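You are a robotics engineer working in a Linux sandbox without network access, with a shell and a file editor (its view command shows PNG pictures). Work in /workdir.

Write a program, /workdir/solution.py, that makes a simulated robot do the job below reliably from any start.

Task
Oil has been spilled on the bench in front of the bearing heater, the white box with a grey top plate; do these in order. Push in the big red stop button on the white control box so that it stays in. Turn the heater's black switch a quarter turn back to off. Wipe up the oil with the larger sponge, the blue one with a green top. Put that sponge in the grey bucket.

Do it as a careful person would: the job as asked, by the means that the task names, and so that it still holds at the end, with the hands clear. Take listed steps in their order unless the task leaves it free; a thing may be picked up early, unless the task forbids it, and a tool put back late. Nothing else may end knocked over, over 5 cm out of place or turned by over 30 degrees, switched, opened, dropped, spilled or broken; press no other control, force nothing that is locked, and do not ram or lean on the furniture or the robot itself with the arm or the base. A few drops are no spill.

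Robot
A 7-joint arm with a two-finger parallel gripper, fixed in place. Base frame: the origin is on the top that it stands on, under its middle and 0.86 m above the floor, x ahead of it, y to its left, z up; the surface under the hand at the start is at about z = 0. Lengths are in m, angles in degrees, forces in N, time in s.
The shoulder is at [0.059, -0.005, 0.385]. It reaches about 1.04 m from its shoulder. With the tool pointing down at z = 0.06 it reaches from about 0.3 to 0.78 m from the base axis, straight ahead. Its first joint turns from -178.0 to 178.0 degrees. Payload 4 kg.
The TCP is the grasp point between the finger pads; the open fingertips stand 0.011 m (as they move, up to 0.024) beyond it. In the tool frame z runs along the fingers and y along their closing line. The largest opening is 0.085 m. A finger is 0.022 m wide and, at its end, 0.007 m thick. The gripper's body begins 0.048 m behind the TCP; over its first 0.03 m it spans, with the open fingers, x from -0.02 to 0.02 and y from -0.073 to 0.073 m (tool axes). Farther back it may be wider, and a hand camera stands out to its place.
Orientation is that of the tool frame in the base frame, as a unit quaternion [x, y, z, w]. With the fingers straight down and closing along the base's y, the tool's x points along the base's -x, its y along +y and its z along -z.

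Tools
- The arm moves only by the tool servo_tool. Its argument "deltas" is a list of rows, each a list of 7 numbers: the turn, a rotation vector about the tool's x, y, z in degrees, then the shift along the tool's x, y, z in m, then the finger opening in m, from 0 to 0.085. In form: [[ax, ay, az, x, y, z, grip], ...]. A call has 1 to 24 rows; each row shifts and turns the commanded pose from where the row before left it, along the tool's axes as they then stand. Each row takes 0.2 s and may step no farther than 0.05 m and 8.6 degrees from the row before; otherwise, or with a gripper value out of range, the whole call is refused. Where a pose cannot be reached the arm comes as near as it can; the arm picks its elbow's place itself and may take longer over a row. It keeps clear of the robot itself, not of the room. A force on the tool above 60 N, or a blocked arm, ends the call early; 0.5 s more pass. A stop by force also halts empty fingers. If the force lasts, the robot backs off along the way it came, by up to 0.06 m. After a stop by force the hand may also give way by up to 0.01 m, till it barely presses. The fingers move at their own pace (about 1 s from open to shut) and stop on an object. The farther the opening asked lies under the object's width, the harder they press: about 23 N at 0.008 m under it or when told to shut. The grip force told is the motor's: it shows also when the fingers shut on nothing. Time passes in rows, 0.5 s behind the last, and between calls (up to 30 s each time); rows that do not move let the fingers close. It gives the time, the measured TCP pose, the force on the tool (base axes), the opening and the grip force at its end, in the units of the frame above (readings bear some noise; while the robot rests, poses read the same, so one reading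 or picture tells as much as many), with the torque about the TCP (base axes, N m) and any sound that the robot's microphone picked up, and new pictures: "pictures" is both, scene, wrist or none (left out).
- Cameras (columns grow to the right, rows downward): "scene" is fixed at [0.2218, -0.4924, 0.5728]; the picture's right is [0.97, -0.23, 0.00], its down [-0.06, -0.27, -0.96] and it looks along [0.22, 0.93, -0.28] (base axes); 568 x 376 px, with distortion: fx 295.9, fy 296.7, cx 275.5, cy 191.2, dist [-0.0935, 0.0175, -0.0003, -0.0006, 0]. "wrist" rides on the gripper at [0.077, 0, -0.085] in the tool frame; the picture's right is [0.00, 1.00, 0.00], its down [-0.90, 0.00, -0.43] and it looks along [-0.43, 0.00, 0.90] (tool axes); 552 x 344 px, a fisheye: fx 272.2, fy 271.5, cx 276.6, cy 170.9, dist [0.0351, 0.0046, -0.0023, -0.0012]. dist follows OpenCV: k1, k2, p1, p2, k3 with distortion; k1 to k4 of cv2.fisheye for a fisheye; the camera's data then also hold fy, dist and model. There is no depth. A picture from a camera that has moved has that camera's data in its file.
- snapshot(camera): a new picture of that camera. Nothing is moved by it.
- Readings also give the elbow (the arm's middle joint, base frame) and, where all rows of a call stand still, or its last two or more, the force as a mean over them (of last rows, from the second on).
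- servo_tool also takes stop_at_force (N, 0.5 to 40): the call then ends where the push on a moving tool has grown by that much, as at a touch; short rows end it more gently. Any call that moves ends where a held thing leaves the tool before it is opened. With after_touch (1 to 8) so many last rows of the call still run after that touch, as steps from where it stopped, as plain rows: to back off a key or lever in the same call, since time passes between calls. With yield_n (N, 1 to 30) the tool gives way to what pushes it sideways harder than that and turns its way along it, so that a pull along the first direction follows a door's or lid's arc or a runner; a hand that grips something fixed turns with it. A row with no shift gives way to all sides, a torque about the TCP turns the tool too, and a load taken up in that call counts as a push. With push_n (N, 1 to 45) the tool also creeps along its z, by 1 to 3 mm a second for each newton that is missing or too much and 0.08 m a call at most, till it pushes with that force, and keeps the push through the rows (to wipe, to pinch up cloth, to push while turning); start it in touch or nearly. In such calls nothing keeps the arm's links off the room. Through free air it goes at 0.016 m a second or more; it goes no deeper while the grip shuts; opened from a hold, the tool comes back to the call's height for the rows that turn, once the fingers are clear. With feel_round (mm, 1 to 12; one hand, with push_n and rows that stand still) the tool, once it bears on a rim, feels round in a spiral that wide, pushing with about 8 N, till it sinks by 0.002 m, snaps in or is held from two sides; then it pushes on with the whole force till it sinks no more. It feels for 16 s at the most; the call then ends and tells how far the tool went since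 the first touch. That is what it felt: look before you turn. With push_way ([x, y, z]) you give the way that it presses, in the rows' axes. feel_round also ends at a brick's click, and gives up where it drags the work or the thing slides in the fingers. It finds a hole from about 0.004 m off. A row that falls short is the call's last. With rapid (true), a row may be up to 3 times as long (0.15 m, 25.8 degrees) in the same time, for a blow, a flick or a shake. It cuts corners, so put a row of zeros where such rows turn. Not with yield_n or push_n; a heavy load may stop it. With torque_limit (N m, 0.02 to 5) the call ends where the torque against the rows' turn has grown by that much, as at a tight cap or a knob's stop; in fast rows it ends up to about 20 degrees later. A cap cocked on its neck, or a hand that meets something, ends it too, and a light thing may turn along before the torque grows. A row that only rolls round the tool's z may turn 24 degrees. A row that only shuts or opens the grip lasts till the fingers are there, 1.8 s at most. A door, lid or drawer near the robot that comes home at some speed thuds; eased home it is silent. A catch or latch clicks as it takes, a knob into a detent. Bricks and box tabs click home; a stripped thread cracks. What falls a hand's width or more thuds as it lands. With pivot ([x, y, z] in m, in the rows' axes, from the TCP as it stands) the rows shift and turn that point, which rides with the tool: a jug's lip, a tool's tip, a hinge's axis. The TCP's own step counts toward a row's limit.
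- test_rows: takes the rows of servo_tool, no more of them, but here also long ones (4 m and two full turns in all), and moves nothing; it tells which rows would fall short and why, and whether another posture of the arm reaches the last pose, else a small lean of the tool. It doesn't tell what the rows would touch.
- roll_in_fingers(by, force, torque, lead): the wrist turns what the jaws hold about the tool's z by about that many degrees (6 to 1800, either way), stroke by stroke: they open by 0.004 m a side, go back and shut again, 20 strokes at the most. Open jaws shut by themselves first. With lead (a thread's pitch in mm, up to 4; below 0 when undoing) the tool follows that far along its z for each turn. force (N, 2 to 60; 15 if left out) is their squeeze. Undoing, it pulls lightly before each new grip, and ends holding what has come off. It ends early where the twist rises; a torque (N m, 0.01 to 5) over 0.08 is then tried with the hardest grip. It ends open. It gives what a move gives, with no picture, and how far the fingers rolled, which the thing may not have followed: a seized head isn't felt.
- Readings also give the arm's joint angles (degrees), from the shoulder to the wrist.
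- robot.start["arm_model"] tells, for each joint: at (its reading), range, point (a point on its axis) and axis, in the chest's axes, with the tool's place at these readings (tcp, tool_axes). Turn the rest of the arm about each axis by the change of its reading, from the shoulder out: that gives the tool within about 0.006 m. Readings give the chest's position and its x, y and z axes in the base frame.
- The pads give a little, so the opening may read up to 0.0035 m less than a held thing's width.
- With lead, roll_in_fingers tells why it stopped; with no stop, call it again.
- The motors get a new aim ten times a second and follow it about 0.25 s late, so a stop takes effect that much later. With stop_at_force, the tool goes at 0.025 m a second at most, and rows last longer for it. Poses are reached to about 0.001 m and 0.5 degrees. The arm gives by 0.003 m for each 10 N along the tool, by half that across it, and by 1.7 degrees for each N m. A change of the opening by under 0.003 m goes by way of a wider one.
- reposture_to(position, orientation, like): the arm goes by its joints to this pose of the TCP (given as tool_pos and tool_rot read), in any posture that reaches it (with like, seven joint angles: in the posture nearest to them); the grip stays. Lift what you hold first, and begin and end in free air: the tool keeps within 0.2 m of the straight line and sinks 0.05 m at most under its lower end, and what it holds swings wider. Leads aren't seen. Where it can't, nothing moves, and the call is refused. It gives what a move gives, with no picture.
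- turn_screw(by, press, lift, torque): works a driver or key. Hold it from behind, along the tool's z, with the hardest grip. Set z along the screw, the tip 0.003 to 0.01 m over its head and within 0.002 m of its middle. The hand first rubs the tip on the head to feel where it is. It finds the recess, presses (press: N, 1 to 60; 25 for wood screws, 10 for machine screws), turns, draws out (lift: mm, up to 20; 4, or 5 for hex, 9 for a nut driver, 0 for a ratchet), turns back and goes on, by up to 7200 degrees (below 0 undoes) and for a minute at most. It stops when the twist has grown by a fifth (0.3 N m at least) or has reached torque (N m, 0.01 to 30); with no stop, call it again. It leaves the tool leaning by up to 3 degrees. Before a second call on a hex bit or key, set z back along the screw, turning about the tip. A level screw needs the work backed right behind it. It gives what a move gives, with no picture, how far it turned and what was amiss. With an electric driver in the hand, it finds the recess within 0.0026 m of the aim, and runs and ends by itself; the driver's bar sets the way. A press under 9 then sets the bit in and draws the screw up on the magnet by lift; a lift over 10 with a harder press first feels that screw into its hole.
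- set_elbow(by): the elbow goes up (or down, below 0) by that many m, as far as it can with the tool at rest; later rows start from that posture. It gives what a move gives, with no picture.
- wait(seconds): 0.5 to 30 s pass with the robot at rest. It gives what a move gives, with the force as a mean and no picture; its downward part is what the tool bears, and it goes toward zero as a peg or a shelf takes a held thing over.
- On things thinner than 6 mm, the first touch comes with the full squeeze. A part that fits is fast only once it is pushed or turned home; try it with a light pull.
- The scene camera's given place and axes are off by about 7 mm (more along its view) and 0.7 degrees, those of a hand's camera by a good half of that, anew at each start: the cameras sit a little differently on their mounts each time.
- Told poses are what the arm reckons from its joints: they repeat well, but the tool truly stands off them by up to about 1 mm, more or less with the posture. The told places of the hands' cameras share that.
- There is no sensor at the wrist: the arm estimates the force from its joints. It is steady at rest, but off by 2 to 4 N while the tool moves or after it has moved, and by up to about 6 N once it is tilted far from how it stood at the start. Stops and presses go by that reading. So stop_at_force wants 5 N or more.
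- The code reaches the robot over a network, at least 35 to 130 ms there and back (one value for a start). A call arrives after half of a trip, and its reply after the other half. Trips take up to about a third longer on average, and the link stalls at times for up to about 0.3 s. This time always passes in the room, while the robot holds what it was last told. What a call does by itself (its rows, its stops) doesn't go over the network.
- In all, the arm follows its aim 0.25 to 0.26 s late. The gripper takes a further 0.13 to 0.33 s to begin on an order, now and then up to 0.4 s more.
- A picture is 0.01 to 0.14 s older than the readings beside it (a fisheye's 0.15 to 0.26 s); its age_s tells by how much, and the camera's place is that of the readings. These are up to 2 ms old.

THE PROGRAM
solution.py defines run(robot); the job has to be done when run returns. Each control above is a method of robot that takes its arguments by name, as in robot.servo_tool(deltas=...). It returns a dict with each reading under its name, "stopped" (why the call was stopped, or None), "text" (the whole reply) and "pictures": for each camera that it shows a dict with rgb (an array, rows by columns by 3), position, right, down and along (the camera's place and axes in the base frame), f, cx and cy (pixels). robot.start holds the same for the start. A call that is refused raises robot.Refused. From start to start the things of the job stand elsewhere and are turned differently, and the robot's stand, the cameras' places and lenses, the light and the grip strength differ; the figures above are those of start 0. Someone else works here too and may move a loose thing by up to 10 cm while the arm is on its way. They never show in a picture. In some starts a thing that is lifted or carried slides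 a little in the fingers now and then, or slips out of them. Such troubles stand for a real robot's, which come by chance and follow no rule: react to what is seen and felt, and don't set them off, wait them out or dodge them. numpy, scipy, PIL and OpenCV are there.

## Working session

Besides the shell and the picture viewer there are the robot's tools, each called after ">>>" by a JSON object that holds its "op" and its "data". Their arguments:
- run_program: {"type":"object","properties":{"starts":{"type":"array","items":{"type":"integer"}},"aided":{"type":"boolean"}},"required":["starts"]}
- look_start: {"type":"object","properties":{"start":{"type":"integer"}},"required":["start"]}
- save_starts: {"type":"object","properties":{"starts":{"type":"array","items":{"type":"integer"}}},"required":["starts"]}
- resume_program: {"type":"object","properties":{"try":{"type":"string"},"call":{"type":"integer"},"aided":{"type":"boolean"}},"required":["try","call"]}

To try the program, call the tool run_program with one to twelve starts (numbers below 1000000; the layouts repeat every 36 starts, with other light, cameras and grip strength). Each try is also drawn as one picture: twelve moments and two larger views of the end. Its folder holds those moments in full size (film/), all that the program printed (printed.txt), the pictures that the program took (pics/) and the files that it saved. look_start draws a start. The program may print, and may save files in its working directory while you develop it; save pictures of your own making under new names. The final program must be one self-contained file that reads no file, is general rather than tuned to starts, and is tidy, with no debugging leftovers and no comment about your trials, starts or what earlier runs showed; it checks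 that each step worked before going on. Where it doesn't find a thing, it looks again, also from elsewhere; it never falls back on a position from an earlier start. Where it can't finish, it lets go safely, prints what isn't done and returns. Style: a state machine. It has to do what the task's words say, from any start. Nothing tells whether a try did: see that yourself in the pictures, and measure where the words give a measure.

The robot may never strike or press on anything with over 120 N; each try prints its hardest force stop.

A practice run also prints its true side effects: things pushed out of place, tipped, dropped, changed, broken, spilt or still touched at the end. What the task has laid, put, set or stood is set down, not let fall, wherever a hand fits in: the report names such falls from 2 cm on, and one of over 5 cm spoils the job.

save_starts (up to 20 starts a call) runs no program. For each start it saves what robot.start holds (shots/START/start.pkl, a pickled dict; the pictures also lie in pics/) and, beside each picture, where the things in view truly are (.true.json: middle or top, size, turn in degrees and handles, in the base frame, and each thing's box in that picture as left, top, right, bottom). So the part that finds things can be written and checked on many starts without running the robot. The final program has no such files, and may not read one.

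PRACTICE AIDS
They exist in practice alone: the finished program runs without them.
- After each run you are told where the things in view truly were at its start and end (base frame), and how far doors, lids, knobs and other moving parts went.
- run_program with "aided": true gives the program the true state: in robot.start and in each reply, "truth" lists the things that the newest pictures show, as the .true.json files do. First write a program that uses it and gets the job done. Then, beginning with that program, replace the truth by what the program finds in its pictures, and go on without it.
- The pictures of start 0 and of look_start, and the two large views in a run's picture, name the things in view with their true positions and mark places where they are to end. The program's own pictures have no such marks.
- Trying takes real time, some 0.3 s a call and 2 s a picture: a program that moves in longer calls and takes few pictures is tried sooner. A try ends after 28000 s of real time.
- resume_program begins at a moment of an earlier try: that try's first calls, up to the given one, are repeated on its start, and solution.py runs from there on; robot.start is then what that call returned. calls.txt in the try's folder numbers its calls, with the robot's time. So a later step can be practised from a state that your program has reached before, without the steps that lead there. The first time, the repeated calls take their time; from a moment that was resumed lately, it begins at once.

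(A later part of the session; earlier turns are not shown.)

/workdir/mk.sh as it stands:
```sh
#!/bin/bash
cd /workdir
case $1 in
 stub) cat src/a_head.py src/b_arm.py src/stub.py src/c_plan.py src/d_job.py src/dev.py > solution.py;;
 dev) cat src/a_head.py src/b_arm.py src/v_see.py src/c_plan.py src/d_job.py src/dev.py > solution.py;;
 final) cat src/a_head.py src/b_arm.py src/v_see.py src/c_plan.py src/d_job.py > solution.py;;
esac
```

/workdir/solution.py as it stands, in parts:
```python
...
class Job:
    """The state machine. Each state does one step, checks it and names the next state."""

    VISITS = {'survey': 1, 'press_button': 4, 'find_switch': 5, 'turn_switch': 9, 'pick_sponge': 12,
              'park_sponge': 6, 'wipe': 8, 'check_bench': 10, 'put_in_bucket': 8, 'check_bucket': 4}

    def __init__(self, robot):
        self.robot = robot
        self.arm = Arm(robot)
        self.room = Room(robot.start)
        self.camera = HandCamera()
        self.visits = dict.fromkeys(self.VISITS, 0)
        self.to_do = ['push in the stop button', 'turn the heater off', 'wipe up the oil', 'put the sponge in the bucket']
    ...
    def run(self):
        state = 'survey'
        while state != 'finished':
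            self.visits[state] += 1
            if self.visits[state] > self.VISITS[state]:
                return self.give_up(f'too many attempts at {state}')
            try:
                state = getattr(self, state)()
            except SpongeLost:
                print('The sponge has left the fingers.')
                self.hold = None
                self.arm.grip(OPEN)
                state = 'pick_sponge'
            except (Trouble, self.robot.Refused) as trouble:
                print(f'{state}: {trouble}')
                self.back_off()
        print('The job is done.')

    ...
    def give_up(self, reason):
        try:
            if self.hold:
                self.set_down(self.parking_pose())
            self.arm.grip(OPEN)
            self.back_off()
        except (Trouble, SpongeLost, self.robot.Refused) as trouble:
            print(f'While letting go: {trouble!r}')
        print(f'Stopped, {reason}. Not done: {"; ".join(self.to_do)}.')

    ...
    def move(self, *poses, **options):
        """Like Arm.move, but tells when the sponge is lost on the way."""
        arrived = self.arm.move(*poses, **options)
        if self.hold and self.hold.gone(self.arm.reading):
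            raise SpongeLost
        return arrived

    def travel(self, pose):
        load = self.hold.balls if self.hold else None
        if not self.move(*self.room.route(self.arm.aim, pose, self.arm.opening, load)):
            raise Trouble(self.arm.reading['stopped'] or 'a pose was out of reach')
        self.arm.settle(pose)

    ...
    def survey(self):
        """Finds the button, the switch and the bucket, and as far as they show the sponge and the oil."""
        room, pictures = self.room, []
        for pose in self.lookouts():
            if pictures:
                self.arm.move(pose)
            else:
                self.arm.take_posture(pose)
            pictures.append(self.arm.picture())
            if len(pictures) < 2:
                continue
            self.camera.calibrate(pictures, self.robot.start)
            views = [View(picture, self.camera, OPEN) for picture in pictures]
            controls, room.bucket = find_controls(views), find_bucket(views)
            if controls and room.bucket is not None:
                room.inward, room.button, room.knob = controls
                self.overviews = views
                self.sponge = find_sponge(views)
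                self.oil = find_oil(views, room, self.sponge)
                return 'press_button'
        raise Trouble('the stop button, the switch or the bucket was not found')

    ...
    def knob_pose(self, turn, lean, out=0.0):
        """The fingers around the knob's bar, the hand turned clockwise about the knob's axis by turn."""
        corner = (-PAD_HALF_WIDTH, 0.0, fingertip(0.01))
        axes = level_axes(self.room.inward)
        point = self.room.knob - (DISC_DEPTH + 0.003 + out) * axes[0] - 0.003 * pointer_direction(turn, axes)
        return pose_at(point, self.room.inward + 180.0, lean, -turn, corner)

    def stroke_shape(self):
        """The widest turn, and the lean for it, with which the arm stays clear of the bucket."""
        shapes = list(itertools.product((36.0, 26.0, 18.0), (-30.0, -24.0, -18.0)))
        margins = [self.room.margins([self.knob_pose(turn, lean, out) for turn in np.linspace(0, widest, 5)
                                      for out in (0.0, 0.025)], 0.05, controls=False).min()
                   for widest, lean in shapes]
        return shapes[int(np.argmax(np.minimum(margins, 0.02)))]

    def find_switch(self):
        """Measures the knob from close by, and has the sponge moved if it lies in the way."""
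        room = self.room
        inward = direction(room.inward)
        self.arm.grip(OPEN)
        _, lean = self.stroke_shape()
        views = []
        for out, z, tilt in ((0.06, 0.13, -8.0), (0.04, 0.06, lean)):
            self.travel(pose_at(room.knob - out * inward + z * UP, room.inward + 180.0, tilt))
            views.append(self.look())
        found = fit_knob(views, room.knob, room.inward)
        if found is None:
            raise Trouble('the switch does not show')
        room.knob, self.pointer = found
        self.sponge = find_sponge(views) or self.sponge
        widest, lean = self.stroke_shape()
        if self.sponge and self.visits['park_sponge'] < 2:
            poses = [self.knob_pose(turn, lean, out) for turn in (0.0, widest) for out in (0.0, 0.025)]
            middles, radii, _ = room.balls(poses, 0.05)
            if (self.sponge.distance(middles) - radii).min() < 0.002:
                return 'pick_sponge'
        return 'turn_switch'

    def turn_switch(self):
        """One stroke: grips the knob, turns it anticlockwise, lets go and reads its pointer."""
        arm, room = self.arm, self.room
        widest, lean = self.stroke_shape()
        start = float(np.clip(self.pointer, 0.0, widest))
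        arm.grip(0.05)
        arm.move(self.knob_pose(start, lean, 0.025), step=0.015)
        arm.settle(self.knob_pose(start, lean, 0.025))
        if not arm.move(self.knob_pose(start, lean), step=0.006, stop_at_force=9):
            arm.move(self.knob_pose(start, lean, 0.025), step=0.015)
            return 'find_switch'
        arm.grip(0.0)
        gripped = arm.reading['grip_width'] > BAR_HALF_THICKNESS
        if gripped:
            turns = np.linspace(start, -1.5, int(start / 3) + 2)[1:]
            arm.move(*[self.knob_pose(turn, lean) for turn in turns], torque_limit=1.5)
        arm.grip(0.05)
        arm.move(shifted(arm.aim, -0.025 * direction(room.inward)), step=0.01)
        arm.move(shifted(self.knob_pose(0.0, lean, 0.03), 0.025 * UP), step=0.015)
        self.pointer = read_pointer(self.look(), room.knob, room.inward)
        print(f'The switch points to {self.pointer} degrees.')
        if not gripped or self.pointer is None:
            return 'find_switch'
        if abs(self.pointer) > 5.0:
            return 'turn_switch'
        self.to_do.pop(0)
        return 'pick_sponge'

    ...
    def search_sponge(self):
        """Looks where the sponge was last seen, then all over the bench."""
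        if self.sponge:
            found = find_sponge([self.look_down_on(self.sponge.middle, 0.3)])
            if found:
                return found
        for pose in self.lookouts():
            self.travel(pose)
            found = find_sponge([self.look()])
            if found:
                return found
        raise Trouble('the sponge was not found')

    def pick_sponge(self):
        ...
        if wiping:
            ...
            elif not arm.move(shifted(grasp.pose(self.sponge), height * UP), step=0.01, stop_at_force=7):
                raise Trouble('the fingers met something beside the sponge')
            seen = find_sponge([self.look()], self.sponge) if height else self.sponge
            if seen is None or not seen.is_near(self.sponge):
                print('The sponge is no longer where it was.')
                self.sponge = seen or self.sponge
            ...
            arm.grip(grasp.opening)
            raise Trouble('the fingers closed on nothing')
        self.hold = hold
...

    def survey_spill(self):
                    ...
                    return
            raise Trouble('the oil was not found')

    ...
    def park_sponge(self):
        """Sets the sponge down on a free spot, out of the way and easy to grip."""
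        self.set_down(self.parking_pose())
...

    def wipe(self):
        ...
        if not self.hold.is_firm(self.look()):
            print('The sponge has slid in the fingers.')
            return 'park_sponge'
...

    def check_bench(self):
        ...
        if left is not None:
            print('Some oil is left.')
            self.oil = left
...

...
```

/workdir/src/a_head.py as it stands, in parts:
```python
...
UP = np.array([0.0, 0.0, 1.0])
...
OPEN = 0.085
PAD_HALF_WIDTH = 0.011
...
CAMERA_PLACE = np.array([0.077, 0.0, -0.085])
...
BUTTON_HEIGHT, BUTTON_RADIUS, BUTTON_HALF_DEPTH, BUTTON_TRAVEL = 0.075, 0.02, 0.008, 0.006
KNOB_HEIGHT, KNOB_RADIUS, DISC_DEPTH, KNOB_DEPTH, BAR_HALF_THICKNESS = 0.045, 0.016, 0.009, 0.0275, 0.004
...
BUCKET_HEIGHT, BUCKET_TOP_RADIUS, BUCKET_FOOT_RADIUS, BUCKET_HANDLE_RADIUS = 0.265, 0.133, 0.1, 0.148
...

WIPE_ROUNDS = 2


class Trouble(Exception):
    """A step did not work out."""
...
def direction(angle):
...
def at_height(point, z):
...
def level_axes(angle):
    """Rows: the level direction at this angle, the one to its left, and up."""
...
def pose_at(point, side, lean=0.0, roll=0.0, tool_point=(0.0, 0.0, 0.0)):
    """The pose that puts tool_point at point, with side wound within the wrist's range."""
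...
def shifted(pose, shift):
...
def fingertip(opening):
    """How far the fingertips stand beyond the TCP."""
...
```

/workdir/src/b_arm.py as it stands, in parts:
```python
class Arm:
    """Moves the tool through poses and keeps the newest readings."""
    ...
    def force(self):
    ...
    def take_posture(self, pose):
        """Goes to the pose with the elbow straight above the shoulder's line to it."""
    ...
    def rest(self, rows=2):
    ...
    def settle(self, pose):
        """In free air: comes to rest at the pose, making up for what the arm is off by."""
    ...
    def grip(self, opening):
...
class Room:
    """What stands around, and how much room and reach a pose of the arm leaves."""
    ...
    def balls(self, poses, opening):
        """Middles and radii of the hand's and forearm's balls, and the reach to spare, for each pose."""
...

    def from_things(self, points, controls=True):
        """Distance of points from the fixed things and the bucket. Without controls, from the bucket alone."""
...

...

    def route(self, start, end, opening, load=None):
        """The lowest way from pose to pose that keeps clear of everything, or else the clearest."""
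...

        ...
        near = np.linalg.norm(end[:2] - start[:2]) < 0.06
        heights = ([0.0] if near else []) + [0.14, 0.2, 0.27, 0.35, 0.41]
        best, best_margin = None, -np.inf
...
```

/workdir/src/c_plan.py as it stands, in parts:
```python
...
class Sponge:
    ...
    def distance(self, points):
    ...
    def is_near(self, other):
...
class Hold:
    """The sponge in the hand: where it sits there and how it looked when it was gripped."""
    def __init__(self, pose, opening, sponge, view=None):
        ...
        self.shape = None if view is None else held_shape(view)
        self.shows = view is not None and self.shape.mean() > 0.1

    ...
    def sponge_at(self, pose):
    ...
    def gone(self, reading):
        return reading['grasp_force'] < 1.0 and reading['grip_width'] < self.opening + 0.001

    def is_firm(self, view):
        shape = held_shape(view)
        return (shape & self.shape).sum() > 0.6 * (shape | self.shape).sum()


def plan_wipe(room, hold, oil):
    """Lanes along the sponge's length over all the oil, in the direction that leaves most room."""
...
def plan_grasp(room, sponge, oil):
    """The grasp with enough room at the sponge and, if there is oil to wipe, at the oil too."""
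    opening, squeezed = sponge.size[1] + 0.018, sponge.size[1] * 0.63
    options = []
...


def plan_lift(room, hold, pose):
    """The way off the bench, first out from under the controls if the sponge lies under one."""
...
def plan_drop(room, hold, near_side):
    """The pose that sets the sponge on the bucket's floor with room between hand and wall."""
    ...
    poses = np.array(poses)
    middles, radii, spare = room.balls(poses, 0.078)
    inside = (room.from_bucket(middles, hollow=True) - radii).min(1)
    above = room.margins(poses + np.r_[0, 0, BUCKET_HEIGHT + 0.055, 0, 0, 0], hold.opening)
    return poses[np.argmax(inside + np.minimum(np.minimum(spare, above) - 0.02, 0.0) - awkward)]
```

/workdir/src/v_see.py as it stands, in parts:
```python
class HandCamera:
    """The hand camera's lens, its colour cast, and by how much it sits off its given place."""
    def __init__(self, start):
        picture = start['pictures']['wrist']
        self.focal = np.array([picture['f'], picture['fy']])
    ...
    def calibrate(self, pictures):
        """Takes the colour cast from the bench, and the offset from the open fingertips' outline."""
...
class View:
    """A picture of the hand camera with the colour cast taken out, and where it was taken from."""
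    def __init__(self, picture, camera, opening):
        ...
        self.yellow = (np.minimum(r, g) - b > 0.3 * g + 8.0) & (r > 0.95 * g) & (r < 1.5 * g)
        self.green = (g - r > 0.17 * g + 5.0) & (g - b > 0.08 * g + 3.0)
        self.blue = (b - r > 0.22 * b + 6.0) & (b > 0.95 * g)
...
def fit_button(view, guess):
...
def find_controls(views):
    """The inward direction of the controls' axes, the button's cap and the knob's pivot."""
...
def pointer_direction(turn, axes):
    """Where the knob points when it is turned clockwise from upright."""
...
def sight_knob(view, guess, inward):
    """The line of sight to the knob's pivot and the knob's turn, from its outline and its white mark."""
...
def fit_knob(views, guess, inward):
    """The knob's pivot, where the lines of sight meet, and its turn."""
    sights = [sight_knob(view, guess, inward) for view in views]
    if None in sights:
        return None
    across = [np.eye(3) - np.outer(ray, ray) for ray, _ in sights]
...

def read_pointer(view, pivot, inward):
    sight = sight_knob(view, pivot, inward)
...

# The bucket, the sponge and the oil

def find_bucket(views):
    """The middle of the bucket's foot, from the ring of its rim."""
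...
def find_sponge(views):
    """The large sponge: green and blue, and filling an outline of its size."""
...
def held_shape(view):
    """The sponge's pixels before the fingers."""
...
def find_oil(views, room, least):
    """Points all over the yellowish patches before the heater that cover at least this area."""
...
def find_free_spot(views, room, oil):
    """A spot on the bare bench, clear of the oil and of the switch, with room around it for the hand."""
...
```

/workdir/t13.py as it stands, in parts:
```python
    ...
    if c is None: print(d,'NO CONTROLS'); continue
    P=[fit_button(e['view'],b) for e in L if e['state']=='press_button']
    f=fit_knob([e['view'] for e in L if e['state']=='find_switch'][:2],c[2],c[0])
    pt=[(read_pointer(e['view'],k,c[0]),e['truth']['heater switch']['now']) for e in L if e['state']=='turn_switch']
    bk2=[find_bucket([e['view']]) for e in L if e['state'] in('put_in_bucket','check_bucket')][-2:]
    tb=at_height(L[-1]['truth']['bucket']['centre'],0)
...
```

View /workdir/v/a.png

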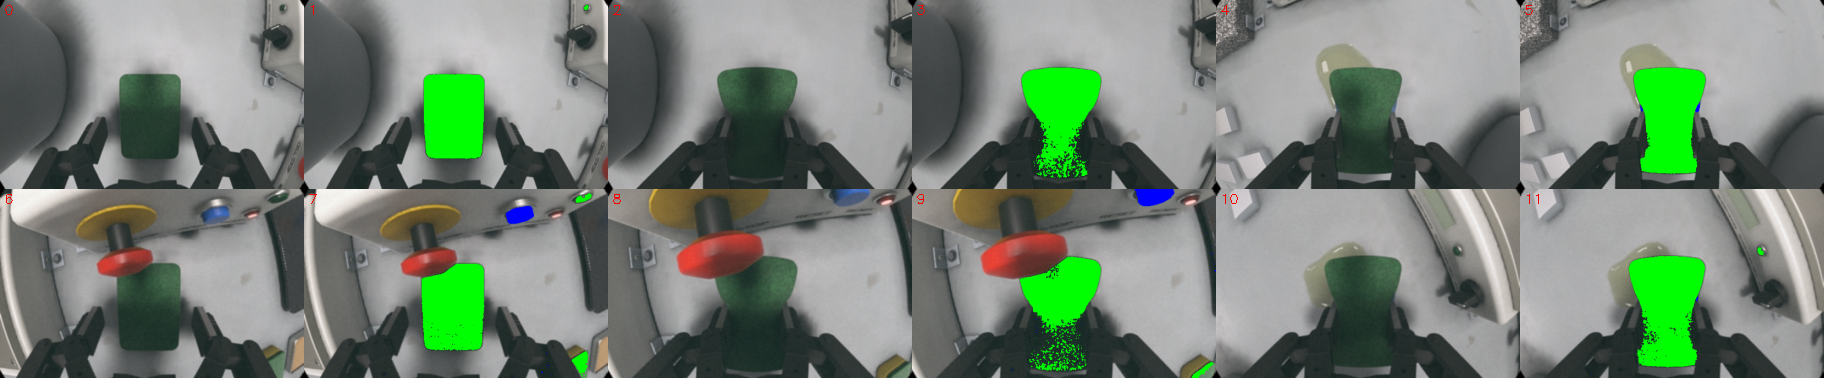

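```bash
cd /workdir && python3 - <<'E'
s=open('src/v_see.py').read()
s=s.replace("self.green = (g - r > 0.17 * g + 5.0) & (g - b > 0.08 * g + 3.0)","self.green = (2 * g - r - b > 0.2 * g + 10.0) & (g - r > 0.14 * g + 4.0) & (g - b > 0.05 * g)")
open('src/v_see.py','w').write(s)
s=open('src/c_plan.py').read()
s=s.replace("self.shape.mean() > 0.1","self.shape.mean() > 0.02").replace("> 0.6 * (shape | self.shape).sum()","> 0.7 * (shape | self.shape).sum()")
open('src/c_plan.py','w').write(s)
s=open('src/b_arm.py').read()
s=s.replace("def route(self, start, end, opening, load=None):","def route(self, start, end, opening, load=None, lowest=0.0):")
s=s.replace("heights = ([0.0] if near else []) + [0.14, 0.2, 0.27, 0.35, 0.41]","heights = [z for z in ([0.0] if near else []) + [0.14, 0.2, 0.27, 0.35, 0.41] if z >= lowest]")
s=s.replace("    def from_things(",'''    def in_bucket(self, point):
        return (self.bucket is not None and point[2] < BUCKET_HEIGHT + 0.04
                and np.linalg.norm(point[:2] - self.bucket[:2]) < BUCKET_FOOT_RADIUS)

    def from_things(''')
open('src/b_arm.py','w').write(s)
E
cat > src/d_job.py <<'E'
class Job:
    """The state machine. Each state does one step, checks it and names the next state."""

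    VISITS = {'begin': 1, 'survey': 4, 'press_button': 5, 'find_switch': 7, 'turn_switch': 10, 'pick_sponge': 16,
              'park_sponge': 8, 'wipe': 10, 'check_bench': 10, 'put_in_bucket': 10, 'check_bucket': 4}

    def __init__(self, robot):
        self.robot = robot
        self.arm = Arm(robot)
        self.room = Room(robot.start)
        self.camera = HandCamera(robot.start)
        self.visits = dict.fromkeys(self.VISITS, 0)
        self.to_do = [PRESS, SWITCH, WIPE, STOW]
        self.open_handed = [robot.start['pictures']['wrist']]
        self.overviews = []
        self.cap_when_out = None
        self.pointer = None
        self.sponge = None
        self.oil = None
        self.hold = None

    def run(self):
        state = 'begin'
        while state != 'finished':
            self.visits[state] += 1
            if self.visits[state] > self.VISITS[state]:
                return self.give_up(f'too many attempts at {state}')
            try:
                state = getattr(self, state)()
            except SpongeLost:
                print('The sponge has left the fingers.')
                self.sponge, self.hold = self.hold.sponge_at(self.arm.aim), None
                self.back_off()
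                state = 'pick_sponge'
            except (Trouble, self.robot.Refused) as trouble:
                print(f'{state}: {trouble}')
                self.back_off()
        print('The job is done.')

    def back_off(self):
        """Up a little, or all the way out of the bucket."""
        rise = BUCKET_HEIGHT + 0.085 - self.arm.aim[2] if self.room.in_bucket(self.arm.aim) else 0.03
        self.arm.move(shifted(self.arm.aim, rise * UP), step=0.01, stop_at_force=15)

    def give_up(self, reason):
        try:
            if self.hold:
                self.set_down(self.parking_pose())
        except (Trouble, SpongeLost, self.robot.Refused) as trouble:
            print(f'While setting the sponge down: {trouble!r}')
        self.arm.grip(OPEN)
        self.back_off()
        print(f'Stopped, {reason}. Not done: {"; ".join(self.to_do)}.')

    # Moving and looking

    def picture(self):
        picture = self.arm.picture()
        if self.arm.opening == OPEN:
            self.open_handed.append(picture)
        return picture

    def look(self):
        return View(self.picture(), self.camera, self.arm.opening)

    def move(self, *poses, **options):
        """Like Arm.move, but tells when the sponge is lost on the way."""
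        arrived = self.arm.move(*poses, **options)
        if self.hold and self.hold.gone(self.arm.reading):
            raise SpongeLost
        return arrived

    def travel(self, pose, lowest=0.0):
        load = self.hold.balls if self.hold else None
        known = self.room.knob is not None
        if not self.move(*(self.room.route(self.arm.aim, pose, self.arm.opening, load, lowest) if known else [pose])):
            raise Trouble(self.arm.reading['stopped'] or 'a pose was out of reach')
        self.arm.settle(pose)

    def look_down_on(self, point, distance):
        """A view of a point from the pose with the most room, the point being clear of hand and sponge."""
        slant = np.radians(2.0 if self.hold else 16.0)
        spot = CAMERA_PLACE + distance * np.array([-np.sin(slant), 0.0, np.cos(slant)])
        poses = np.array([pose_at(point, side, lean, tool_point=spot)
                          for side in range(0, 360, 15) for lean in (-25, -12, 0, 15)])
        margins = self.room.margins(poses, self.arm.opening, load=self.hold.balls if self.hold else None)
        effort = np.abs(poses[:, 3:] - self.arm.aim[3:]).sum(1)
        self.travel(poses[np.argmax(np.minimum(margins, 0.03) - 5e-5 * effort)])
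        return self.look()

    def lookouts(self):
        """Poses high over the bench, a little different for each survey."""
        aside = (0.0, 8.0, -8.0, 16.0)[max(self.visits['survey'] - 1, 0)]
        return [pose_at(at_height(out * direction(bearing + aside), z), bearing + aside + 130.0)
                for bearing, out, z in LOOKOUTS]

    # States: the controls

    def begin(self):
        try:
            self.arm.take_posture(self.lookouts()[0])
        except self.robot.Refused:
            self.travel(self.lookouts()[0])
        return 'survey'

    def survey(self):
        """Finds the button, the switch and the bucket, and as far as they show the sponge and the oil."""
        room, pictures = self.room, []
        self.arm.grip(OPEN)
        for pose in self.lookouts():
            self.travel(pose)
            pictures.append(self.picture())
            if len(pictures) < 2:
                continue
            self.camera.calibrate(self.open_handed[:6])
            views = [View(picture, self.camera, OPEN) for picture in pictures]
            controls, bucket = find_controls(views), find_bucket(views)
            if controls and bucket is not None:
                (room.inward, room.button, room.knob), room.bucket = controls, bucket
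                self.overviews = views
                self.sponge = find_sponge(views)
                self.oil = find_oil(views, room, SPILL_AREA)
                return 'press_button' if PRESS in self.to_do else 'find_switch'
        raise Trouble('the stop button, the switch or the bucket was not found')

    def press_button(self):
        """Pushes the cap with a corner of the shut fingers and measures how far it stays in."""
        arm, room = self.arm, self.room
        inward, side = direction(room.inward), room.inward + 180.0
        watch = pose_at(room.button - 0.055 * inward + 0.075 * UP, side, -30.0)
        arm.grip(OPEN)
        self.travel(watch)
        cap = fit_button(self.look(), room.button)
        if cap is None:
            print('The stop button does not show from close by.')
            return 'survey'
        if self.cap_when_out is None:
            self.cap_when_out = room.button = cap
        corner = (-PAD_HALF_WIDTH, 0.0, fingertip(0.0))
        touch = pose_at(cap - BUTTON_HALF_DEPTH * inward, side, -35.0, tool_point=corner)
        ready = shifted(touch, -0.015 * inward)
        arm.grip(0.0)
        arm.move(shifted(ready, 0.02 * (UP - inward)), ready, step=0.015)
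        arm.heard = ''
        arm.move(shifted(touch, 0.025 * inward), step=0.004, stop_at_force=12 + 5 * self.visits['press_button'])
        arm.move(ready, watch, step=0.015)
        arm.grip(OPEN)
        arm.settle(watch)
        cap = fit_button(self.look(), room.button)
        sunk = 0.0 if cap is None else (cap - self.cap_when_out) @ inward
        print(f'The stop button stays {1000 * sunk:.1f} mm in; heard: {arm.heard or "nothing"}.')
        if sunk < (0.4 if 'click' in arm.heard else 0.7) * BUTTON_TRAVEL:
            return 'press_button'
        self.to_do.remove(PRESS)
        return 'find_switch'

    def knob_pose(self, turn, lean, out=0.0):
        """The fingers around the knob's bar, the hand turned clockwise about the knob's axis by turn."""
        corner = (-PAD_HALF_WIDTH, 0.0, fingertip(0.01))
        axes = level_axes(self.room.inward)
        point = self.room.knob - (DISC_DEPTH + 0.004 + out) * axes[0] - 0.003 * pointer_direction(turn, axes)
        return pose_at(point, self.room.inward + 180.0, lean, -turn, corner)

    def stroke_poses(self, widest, lean):
        return [self.knob_pose(turn, lean, out) for turn in np.linspace(0, widest, 5) for out in (0.0, 0.025)]

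    def stroke_shape(self):
        """The widest turn, and the lean for it, with which the arm stays clear of the bucket."""
        shapes = list(itertools.product((36.0, 26.0, 18.0), (-30.0, -24.0, -18.0)))
        margins = [self.room.margins(self.stroke_poses(*shape), KNOB_OPENING, controls=False).min() for shape in shapes]
        return shapes[int(np.argmax(np.minimum(margins, 0.02)))]

    def find_switch(self):
        """Measures the knob from close by, and has the sponge moved if it lies in the way."""
        room = self.room
        inward = direction(room.inward)
        self.arm.grip(OPEN)
        pictures = []
        for out, z, lean in ((0.06, 0.13, -8.0), (0.04, 0.06, self.stroke_shape()[1])):
            self.travel(pose_at(room.knob - out * inward + z * UP, room.inward + 180.0, lean))
            pictures.append(self.picture())
            if sight_knob(View(pictures[-1], self.camera, OPEN), room.knob, room.inward) is None:
                break
        self.camera.calibrate(self.open_handed[-8:])
        views = [View(picture, self.camera, OPEN) for picture in pictures]
        found = fit_knob(views, room.knob, room.inward)
        if found is None:
            print('The switch does not show from close by.')
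            return 'survey'
        room.knob, self.pointer = found
        self.sponge = find_sponge(views) or self.sponge
        if self.sponge and self.visits['park_sponge'] < 3:
            middles, radii, _ = room.balls(self.stroke_poses(*self.stroke_shape()), KNOB_OPENING)
            if (self.sponge.distance(middles) - radii).min() < 0.002:
                return 'pick_sponge'
        return 'turn_switch'

    def turn_switch(self):
        """One stroke: grips the knob, turns it anticlockwise, lets go and reads its pointer."""
        arm, room = self.arm, self.room
        widest, lean = self.stroke_shape()
        start = float(np.clip(self.pointer, 0.0, widest))
        ready = self.knob_pose(start, lean, 0.025)
        arm.grip(KNOB_OPENING)
        arm.move(ready, step=0.015)
        arm.settle(ready)
        if not arm.move(self.knob_pose(start, lean), step=0.006, stop_at_force=9):
            print('The fingers met something at the switch.')
            arm.move(ready, step=0.015)
            return 'find_switch'
        arm.grip(0.0)
        gripped = arm.reading['grip_width'] > BAR_HALF_THICKNESS
        if gripped:
            turns = np.linspace(start, -1.5, int(start / 3) + 2)[1:]
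            arm.move(*[self.knob_pose(turn, lean) for turn in turns], torque_limit=1.5)
        arm.grip(KNOB_OPENING)
        arm.move(shifted(arm.aim, -0.025 * direction(room.inward)), step=0.01)
        arm.move(shifted(self.knob_pose(0.0, lean, 0.03), 0.025 * UP), step=0.015)
        sight = sight_knob(self.look(), room.knob, room.inward)
        if not gripped or sight is None:
            return 'find_switch'
        self.pointer = sight[1]
        print(f'The switch stands {self.pointer:.0f} degrees from off.')
        if abs(self.pointer) > 4.0:
            return 'turn_switch'
        self.to_do.remove(SWITCH)
        return 'pick_sponge'

    # States: the sponge

    def search_sponge(self):
        """Looks where the sponge was last seen, then all over the bench."""
        if self.sponge and not self.room.in_bucket(self.sponge.middle):
            found = find_sponge([self.look_down_on(self.sponge.middle, 0.3)])
            if found:
                return found
        for pose in self.lookouts():
            self.travel(pose)
            found = find_sponge([self.look()])
            if found:
                return found
        self.sponge = None
        raise Trouble('the sponge was not found')

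    def pick_sponge(self):
        """Comes down on the sponge, looking at it again on the way, and grips it across its width."""
        arm, room = self.arm, self.room
        arm.grip(OPEN)
        if self.sponge and room.in_bucket(self.sponge.middle) and self.to_do == [STOW]:
            return 'check_bucket'
        self.sponge = self.search_sponge()
        if room.in_bucket(self.sponge.middle) and self.to_do == [STOW]:
            return 'check_bucket'
        grasp = plan_grasp(room, self.sponge, self.oil if self.to_do[0] == WIPE else None)
        arm.grip(grasp.opening)
        self.travel(shifted(grasp.pose(self.sponge), 0.09 * UP))
        for height, next_height in ((0.09, 0.04), (0.04, 0.0)):
            seen = find_sponge([self.look()])
            if seen is None or not seen.is_near(self.sponge):
                print('The sponge is no longer where it was.')
                self.sponge = seen or self.sponge
                return 'pick_sponge'
            self.sponge = seen
            arm.move(shifted(grasp.pose(seen), height * UP), step=0.01)
            if not arm.move(shifted(grasp.pose(seen), next_height * UP), step=0.01, stop_at_force=7):
                raise Trouble('the fingers met something beside the sponge')
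        arm.grip(SQUEEZE * self.sponge.size[1])
        hold = Hold(arm.aim, arm.opening, self.sponge, self.look())
        if hold.gone(arm.reading) or not hold.shows:
            arm.grip(grasp.opening)
            raise Trouble('the fingers closed on nothing')
        self.hold = hold
        self.move(*plan_lift(room, hold, arm.aim), step=0.01)
        if SWITCH in self.to_do or not grasp.final:
            return 'park_sponge'
        return 'wipe' if WIPE in self.to_do else 'put_in_bucket'

    def parking_pose(self):
        spot = find_free_spot(self.overviews, self.room, self.oil)
        poses = np.array([self.hold.pose(spot, side) for side in range(0, 360, 15)])
        margins = self.room.margins(poses, OPEN, load=self.hold.balls)
        return poses[np.argmax(np.minimum(margins, 0.03) - 5e-5 * np.abs(poses[:, 3] - self.arm.aim[3]))]

    def set_down(self, pose):
        self.travel(shifted(pose, 0.05 * UP))
        self.move(shifted(pose, 0.002 * UP), step=0.005, stop_at_force=6)
        self.sponge, self.hold = self.hold.sponge_at(self.arm.aim), None
        self.arm.grip(OPEN)
        self.arm.move(shifted(self.arm.aim, 0.06 * UP), step=0.015)

    def park_sponge(self):
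        """Sets the sponge down on a free spot, out of the way and easy to grip."""
        self.set_down(self.parking_pose())
        return 'find_switch' if SWITCH in self.to_do else 'pick_sponge'

    def has_slid(self):
        view = self.look()
        if self.hold.gone(self.arm.reading) or held_shape(view).mean() < 0.005:
            raise SpongeLost
        if self.hold.is_firm(view):
            return False
        print('The sponge has slid in the fingers.')
        return True

    def search_oil(self):
        for along in (0.06, -0.04, 0.16):
            spot = at_height(self.room.knob, 0.0) + [-0.12, along, 0.0] @ level_axes(self.room.inward)
            oil = find_oil([self.look_down_on(spot, 0.36)], self.room, SPILL_AREA)
            if oil is not None:
                return oil
        raise Trouble('the oil was not found')

    def wipe(self):
        """Presses the sponge lightly on the bench and goes to and fro over the oil in overlapping lanes."""
        arm = self.arm
        if self.oil is None:
            self.oil = self.search_oil()
        way, _ = plan_wipe(self.room, self.hold, self.oil)
        self.travel(shifted(way[0], 0.04 * UP))
        if self.has_slid():
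            return 'park_sponge'
        arm.rest(3)
        free, lower = arm.force[2], 0.0
        self.move(way[0], step=0.006)
        for _ in range(4):
            arm.rest(3)
            push = arm.force[2] - free
            if 4.0 < push < 11.0:
                break
            lower = min(lower + (0.002 if push <= 4.0 else -0.003), 0.006)
            self.move(shifted(way[0], -lower * UP))
        way = [shifted(pose, -lower * UP) for pose in way]
        for _ in range(WIPE_ROUNDS):
            if not self.move(*way[1:], *way[-2::-1], step=0.012):
                raise Trouble('the wiping was cut short')
        self.move(shifted(arm.aim, 0.04 * UP), step=0.01)
        return 'check_bench'

    def check_bench(self):
        view = self.look_down_on(self.oil.mean(0), 0.36)
        left = find_oil([view], self.room, DROP_AREA)
        if left is not None and self.visits['wipe'] < 5:
            print('Some oil is left.')
            self.oil = left
            return 'wipe'
        self.to_do.remove(WIPE)
        return 'put_in_bucket'

    def put_in_bucket(self):
        """Looks at the bucket from right above it, then lowers the sponge until it touches the floor."""
        arm, room = self.arm, self.room
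        if self.has_slid():
            return 'park_sponge'
        self.travel(shifted(plan_drop(room, self.hold, arm.aim[3]), OVER_BUCKET), lowest=0.35)
        bucket = find_bucket([self.look()])
        if bucket is None:
            bucket = self.search_bucket()
        moved, room.bucket = np.linalg.norm(bucket - room.bucket), bucket
        if moved > 0.015:
            print('The bucket is no longer where it was.')
            return 'put_in_bucket'
        bottom = plan_drop(room, self.hold, arm.aim[3])
        self.move(shifted(bottom, OVER_BUCKET))
        if not self.move(shifted(bottom, 0.06 * UP), step=0.02):
            raise Trouble('the hand met the bucket')
        self.move(shifted(bottom, -0.002 * UP), step=0.005, stop_at_force=5)
        self.hold = None
        arm.grip(BUCKET_OPENING)
        arm.move(shifted(arm.aim, 0.04 * UP), step=0.01)
        arm.move(shifted(bottom, OVER_BUCKET), step=0.02)
        return 'check_bucket'

    def search_bucket(self):
        for pose in self.lookouts():
            self.travel(pose, lowest=0.35)
            bucket = find_bucket([self.look()])
            if bucket is not None:
                return bucket
        raise Trouble('the bucket was not found')

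    def check_bucket(self):
        """Looks down into the bucket for the sponge."""
        arm, room = self.arm, self.room
        arm.grip(OPEN)
        self.travel(pose_at(at_height(room.bucket, 0.0) + OVER_BUCKET + 0.03 * UP, arm.aim[3], 12.0))
        self.sponge = find_sponge([self.look()])
        if self.sponge is None or not room.in_bucket(self.sponge.middle):
            return 'pick_sponge'
        self.to_do.remove(STOW)
        return 'finished'


def run(robot):
    Job(robot).run()
E
python3 - <<'E'
s=open('/workdir/src/a_head.py').read()
s=s.replace("WIPE_ROUNDS = 2\n","""# How the job is done
PRESS, SWITCH, WIPE, STOW = ('push in the stop button', 'turn the heater off', 'wipe up the oil',
                             'put the sponge in the bucket')
LOOKOUTS = ((35, 0.47, 0.48), (5, 0.55, 0.38), (20, 0.5, 0.44), (-20, 0.5, 0.44),     # bearing, distance, height
            (60, 0.45, 0.48), (-45, 0.45, 0.48))
KNOB_OPENING, BUCKET_OPENING = 0.05, 0.078
SQUEEZE = 0.63                              # of the sponge's width
SPILL_AREA, DROP_AREA = 3e-4, 5e-5          # the least that is taken for the spill, and for a rest of it
WIPE_ROUNDS = 2
OVER_BUCKET = (BUCKET_HEIGHT + 0.055) * UP
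""")
open('/workdir/src/a_head.py','w').write(s)
s=open('/workdir/src/c_plan.py').read()
s=s.replace("sponge.size[1] * 0.63","SQUEEZE * sponge.size[1]").replace("room.balls(poses, 0.078)","room.balls(poses, BUCKET_OPENING)").replace("poses + np.r_[0, 0, BUCKET_HEIGHT + 0.055, 0, 0, 0]","poses + np.r_[OVER_BUCKET, 0, 0, 0]")
open('/workdir/src/c_plan.py','w').write(s)
s=open('/workdir/src/v_see.py').read()
old=s[s.index('def read_pointer'):s.index('# The bucket, the sponge')]
s=s.replace(old,'').replace("    if None in sights:\n","    if len(sights) < 2 or None in sights:\n")
open('/workdir/src/v_see.py','w').write(s)
E
sed -i 's/read_pointer(e\[.view.\],k,c\[0\])/(sight_knob(e["view"],k,c[0]) or [0,None])[1]/' t13.py
./mk.sh dev; python3 -m pyflakes solution.py 2>&1 | head; python3 t16.py 2>&1 | tail -1
```

```text
python3.13: No module named pyflakes
IndexError: list index out of range
```

>>> {"op": "run_program", "data": {"starts": [40,43,51]}}

```text
start 40: the program ran to its end; ended at 154 s after 92 calls; force stops 0; side effects: none; picture: runs/013_start40/film.png
truly, at the start (base frame, m): cell stop button middle [0.706, -0.013, 0.075], slid to 0.0 (shut 0.0, open 0.006); heater switch middle [0.744, 0.165, 0.045], turned to 90.0 degrees (shut 0.0, open 90.0); cleaning sponge middle [0.545, 0.198, 0.016]; bucket middle [0.413, 0.437, 0.133], turned -126.0 degrees; bucket handle middle [0.305, 0.515, 0.238], turned to 93.0 degrees (shut 93.0, open -93.0)
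truly, at the end (base frame, m): cell stop button middle [0.711, -0.017, 0.075], slid to 0.006 (shut 0.0, open 0.006); heater switch middle [0.744, 0.165, 0.045], turned to -0.0 degrees (shut 0.0, open 90.0); cleaning sponge middle [0.426, 0.441, 0.02]; bucket middle [0.413, 0.437, 0.133], turned -126.0 degrees; bucket handle middle [0.305, 0.515, 0.238], turned to 93.0 degrees (shut 93.0, open -93.0)
truly, parts that move: cell stop button slides from 0 (shut) to 6 (open) mm: 0 at the start, 0 to 6 on the way, 6 at the end; heater switch turns from 0 (shut) to 90 (open) degrees: 90 at the start, -0 to 90 on the way, -0 at the end; bucket handle turns from 93 (shut) to -93 (open) degrees: 93 at the start, 93 to 93 on the way, 93 at the end; reset button slides from 0 (shut) to 4 (open) mm: -0 at the start, -0 to -0 on the way, -0 at the end; bench scale tare button slides from 0 (shut) to 2 (open) mm: -0 at the start, -0 to -0 on the way, -0 at the end; degreaser spray bottle trigger turns from 0 (shut) to 20 (open) degrees: -0 at the start, -0 to -0 on the way, -0 at the end; gauge lifting handle slides from 0 (shut) to 42 (open) mm: -0 at the start, -0 to -0 on the way, -0 at the end
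The stop button stays 6.0 mm in; heard: click.
The switch stands 52 degrees from off.
The switch stands 0 degrees from off.
The job is done.
begin survey press_button find_switch turn_switch turn_switch pick_sponge wipe check_bench put_in_bucket check_bucket

start 43: the program ran to its end; ended at 149 s after 84 calls; force stops 0; side effects: none; picture: runs/013_start43/film.png
truly, at the start (base frame, m): cell stop button middle [0.636, -0.084, 0.075], slid to 0.0 (shut 0.0, open 0.006); heater switch middle [0.673, 0.094, 0.045], turned to 90.0 degrees (shut 0.0, open 90.0); cleaning sponge middle [0.507, -0.016, 0.016]; bucket middle [0.304, 0.296, 0.133], turned -173.0 degrees; dowel pin middle [0.283, 0.0, 0.028], turned -45.0 degrees; oiling sponge middle [0.376, -0.062, 0.015]; dowel pin middle [0.223, -0.018, 0.036], turned -45.0 degrees
truly, at the end (base frame, m): cell stop button middle [0.64, -0.088, 0.075], slid to 0.006 (shut 0.0, open 0.006); heater switch middle [0.673, 0.094, 0.045], turned to -0.0 degrees (shut 0.0, open 90.0); cleaning sponge middle [0.315, 0.304, 0.02]; bucket middle [0.304, 0.296, 0.133], turned -173.0 degrees; bucket handle middle [0.287, 0.427, 0.238], turned to 93.0 degrees (shut 93.0, open -93.0); dowel pin middle [0.283, 0.0, 0.028], turned -45.0 degrees
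truly, parts that move: cell stop button slides from 0 (shut) to 6 (open) mm: 0 at the start, 0 to 6 on the way, 6 at the end; heater switch turns from 0 (shut) to 90 (open) degrees: 90 at the start, -0 to 90 on the way, -0 at the end; bucket handle turns from 93 (shut) to -93 (open) degrees: 93 at the start, 93 to 93 on the way, 93 at the end; reset button slides from 0 (shut) to 4 (open) mm: -0 at the start, -0 to -0 on the way, -0 at the end; bench scale tare button slides from 0 (shut) to 2 (open) mm: -0 at the start, -0 to -0 on the way, -0 at the end; degreaser spray bottle trigger turns from 0 (shut) to 20 (open) degrees: -0 at the start, -0 to -0 on the way, -0 at the end; gauge lifting handle slides from 0 (shut) to 42 (open) mm: -0 at the start, -0 to -0 on the way, -0 at the end
The stop button stays 5.7 mm in; heard: click.
The switch stands -1 degrees from off.
The job is done.
begin survey press_button find_switch turn_switch pick_sponge wipe check_bench put_in_bucket check_bucket

start 51: the program ran to its end; ended at 189 s after 109 calls; force stops 0; side effects: none; picture: runs/013_start51/film.png
truly, at the start (base frame, m): cell stop button middle [0.742, 0.022, 0.075], slid to 0.0 (shut 0.0, open 0.006); heater switch middle [0.779, 0.2, 0.045], turned to 90.0 degrees (shut 0.0, open 90.0); cleaning sponge middle [0.696, 0.244, 0.016]; bucket middle [0.549, 0.447, 0.133], turned 131.0 degrees; degreaser spray bottle trigger middle [0.481, -0.31, 0.18], turned to -0.0 degrees (shut 0.0, open 20.0)
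truly, at the end (base frame, m): cell stop button middle [0.746, 0.018, 0.075], slid to 0.006 (shut 0.0, open 0.006); heater switch middle [0.779, 0.2, 0.045], turned to 0.0 degrees (shut 0.0, open 90.0); cleaning sponge middle [0.547, 0.453, 0.02]; bucket middle [0.549, 0.447, 0.133], turned 131.0 degrees; bucket handle middle [0.648, 0.535, 0.238], turned to 93.0 degrees (shut 93.0, open -93.0); aluminium blank middle [0.813, 0.531, 0.01], turned -130.0 degrees
truly, parts that move: cell stop button slides from 0 (shut) to 6 (open) mm: 0 at the start, 0 to 6 on the way, 6 at the end; heater switch turns from 0 (shut) to 90 (open) degrees: 90 at the start, -0 to 90 on the way, 0 at the end; degreaser spray bottle trigger turns from 0 (shut) to 20 (open) degrees: -0 at the start, -0 to -0 on the way, -0 at the end; bucket handle turns from 93 (shut) to -93 (open) degrees: 93 at the start, 93 to 93 on the way, 93 at the end; bench scale tare button slides from 0 (shut) to 2 (open) mm: -0 at the start, -0 to -0 on the way, -0 at the end; reset button slides from 0 (shut) to 4 (open) mm: -0 at the start, -0 to -0 on the way, -0 at the end; gauge lifting handle slides from 0 (shut) to 42 (open) mm: -0 at the start, -0 to -0 on the way, -0 at the end
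The stop button stays 6.0 mm in; heard: click.
The switch stands 0 degrees from off.
The job is done.
begin survey press_button find_switch pick_sponge park_sponge find_switch turn_switch pick_sponge wipe check_bench put_in_bucket check_bucket
```

View /workdir/runs/013_start51/film.png

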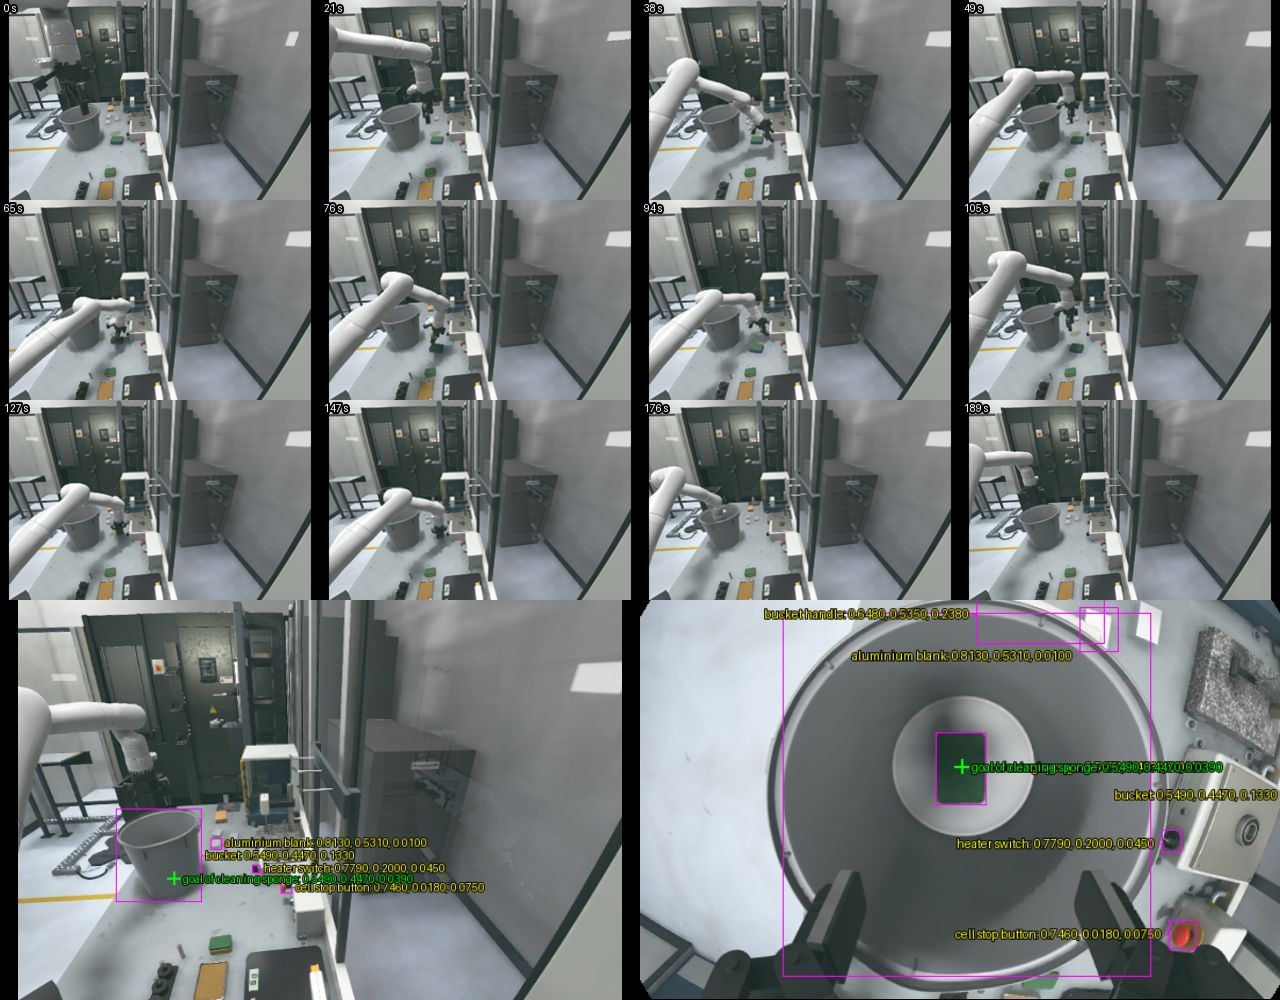

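```bash
cd /workdir && python3 data.py runs/013_start51 5 0.62 && grep -E "wipe|put_in" runs/013_start51/log.txt | cut -c1-200
```

```text
62 wipe t=126.8 n=15  pos=[0.7584, 0.2839, 0.0695] F=[-0.7, -0.8, 1.6] M=[-0.04, 0.18, 0.14] w=0.0392 gf=7.6 j=[18, 71, 8, 51, -32, 46, 63]   
63 wipe t=127.7 n=1  pos=[0.7582, 0.2839, 0.0691] F=[-0.74, -0.61, 1.65] M=[-0.07, 0.2, 0.15] w=0.0392 gf=7.9 j=[18, 71, 8, 51, -32, 46, 63]   
64 wipe t=129.1 n=3  pos=[0.7582, 0.2839, 0.0691] F=[-0.9, -0.45, 1.65] M=[-0.1, 0.18, 0.12] w=0.0392 gf=7.3 j=[18, 71, 8, 51, -32, 46, 63]   
65 wipe t=131.2 n=7  pos=[0.7592, 0.2846, 0.0326] F=[-1.6, -0.3, 6.9] M=[-0.15, 0.17, 0.12] w=0.0396 gf=9.3 j=[18, 75, 6, 50, -32, 43, 64]   
66 wipe t=132.4 n=3  pos=[0.7591, 0.2846, 0.0321] F=[-1.47, -0.32, 6.94] M=[-0.13, 0.15, 0.09] w=0.0396 gf=8.8 j=[18, 75, 6, 50, -32, 43, 64]   
67 wipe t=137.8 n=24  pos=[0.7427, 0.3683, 0.0317] F=[1.0, -1.3, 3.9] M=[0.05, 0.14, 0.09] w=0.0396 gf=8.9 j=[26, 77, 9, 45, -31, 44, 54]   
68 wipe t=143.3 n=24  pos=[0.7336, 0.2924, 0.0316] F=[-1.9, 2.1, 5.1] M=[-0.23, 0.3, 0.03] w=0.0392 gf=8.8 j=[19, 72, 5, 57, -33, 39, 65]   
69 wipe t=146.8 n=14  pos=[0.7588, 0.2864, 0.0324] F=[2.9, 1.5, 5.3] M=[-0.19, 0.53, 0.23] w=0.0392 gf=8.3 j=[18, 75, 7, 50, -33, 43, 64]   
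70 wipe t=152.2 n=24  pos=[0.7423, 0.3686, 0.0315] F=[1.7, -0.7, 6.3] M=[-0.17, 0.32, 0.17] w=0.0396 gf=9.2 j=[26, 77, 10, 45, -32, 44, 55]   
71 wipe t=157.7 n=24  pos=[0.7337, 0.2925, 0.0314] F=[-2.4, 0.4, 6.9] M=[-0.27, 0.36, 0.22] w=0.0396 gf=8.0 j=[19, 72, 6, 57, -33, 39, 65]   
72 wipe t=161.1 n=14  pos=[0.7586, 0.2869, 0.0322] F=[0.8, 2.3, 3.7] M=[-0.12, 0.11, 0.04] w=0.0392 gf=8.5 j=[19, 75, 8, 50, -33, 43, 64]   
73 wipe t=162.6 n=4  pos=[0.7577, 0.284, 0.0693] F=[0.4, -0.5, 0.6] M=[0.09, 0.37, 0.21] w=0.0392 gf=7.6 j=[19, 71, 8, 51, -32, 46, 63]   
76 put_in_bucket t=167.1 n=1  pos=[0.6794, 0.2183, 0.2484] F=[-0.97, 0.65, 3.39] M=[-0.39, 0.1, 0.08] w=0.0392 gf=7.7 j=[21, 47, 14, 66, -25, 59, 59]   
77 put_in_bucket t=170.8 n=14  pos=[0.5541, 0.4515, 0.3499] F=[0.6, 0.8, 0.8] M=[-0.16, 0.23, 0.13] w=0.0392 gf=7.2 j=[48, 43, 18, 56, -19, 70, 29]   
78 put_in_bucket t=171.7 n=1  pos=[0.5543, 0.4511, 0.3502] F=[0.67, 0.91, 0.93] M=[-0.24, 0.31, 0.14] w=0.0392 gf=7.2 j=[48, 43, 18, 56, -19, 70, 29]   
79 put_in_bucket t=172.9 n=1  pos=[0.5478, 0.4516, 0.3513] F=[-0.2, -0.3, 0.3] M=[-0.04, -0.1, 0.01] w=0.0392 gf=8.0 j=[48, 42, 18, 57, -19, 70, 29]   
80 put_in_bucket t=176.2 n=13  pos=[0.5488, 0.4527, 0.0897] F=[-0.6, -0.1, 1.4] M=[-0.12, 0.17, 0.18] w=0.0392 gf=7.1 j=[46, 59, 11, 73, -25, 37, 37]   
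81 put_in_bucket t=179.5 n=13 {'stop_at_force': 5} pos=[0.5479, 0.4527, 0.0383] F=[-0.5, -1.1, 2.5] M=[0.09, 0.09, 0.35] w=0.0392 gf=8.5 j=[45, 64, 9, 73, -25, 32, 38] stopped in row 13: the force on 
82 put_in_bucket t=181.1 n=1  pos=[0.5481, 0.4526, 0.0373] F=[-0.21, -0.5, 1.57] M=[-0.01, 0.16, 0.33] w=0.0784 gf=0.0 j=[45, 64, 9, 73, -25, 32, 38]   
83 put_in_bucket t=182.6 n=4  pos=[0.5475, 0.4522, 0.078] F=[-0.6, -1.2, 1.1] M=[0.07, 0.24, 0.07] w=0.0784 gf=0.1 j=[46, 60, 10, 74, -24, 35, 37]   
84 put_in_bucket t=186.1 n=14  pos=[0.5491, 0.4516, 0.3495] F=[-1.3, -0.5, 1.3] M=[-0.1, 0.12, 0.13] w=0.0784 gf=0.1 j=[48, 42, 16, 57, -17, 69, 27]   
```

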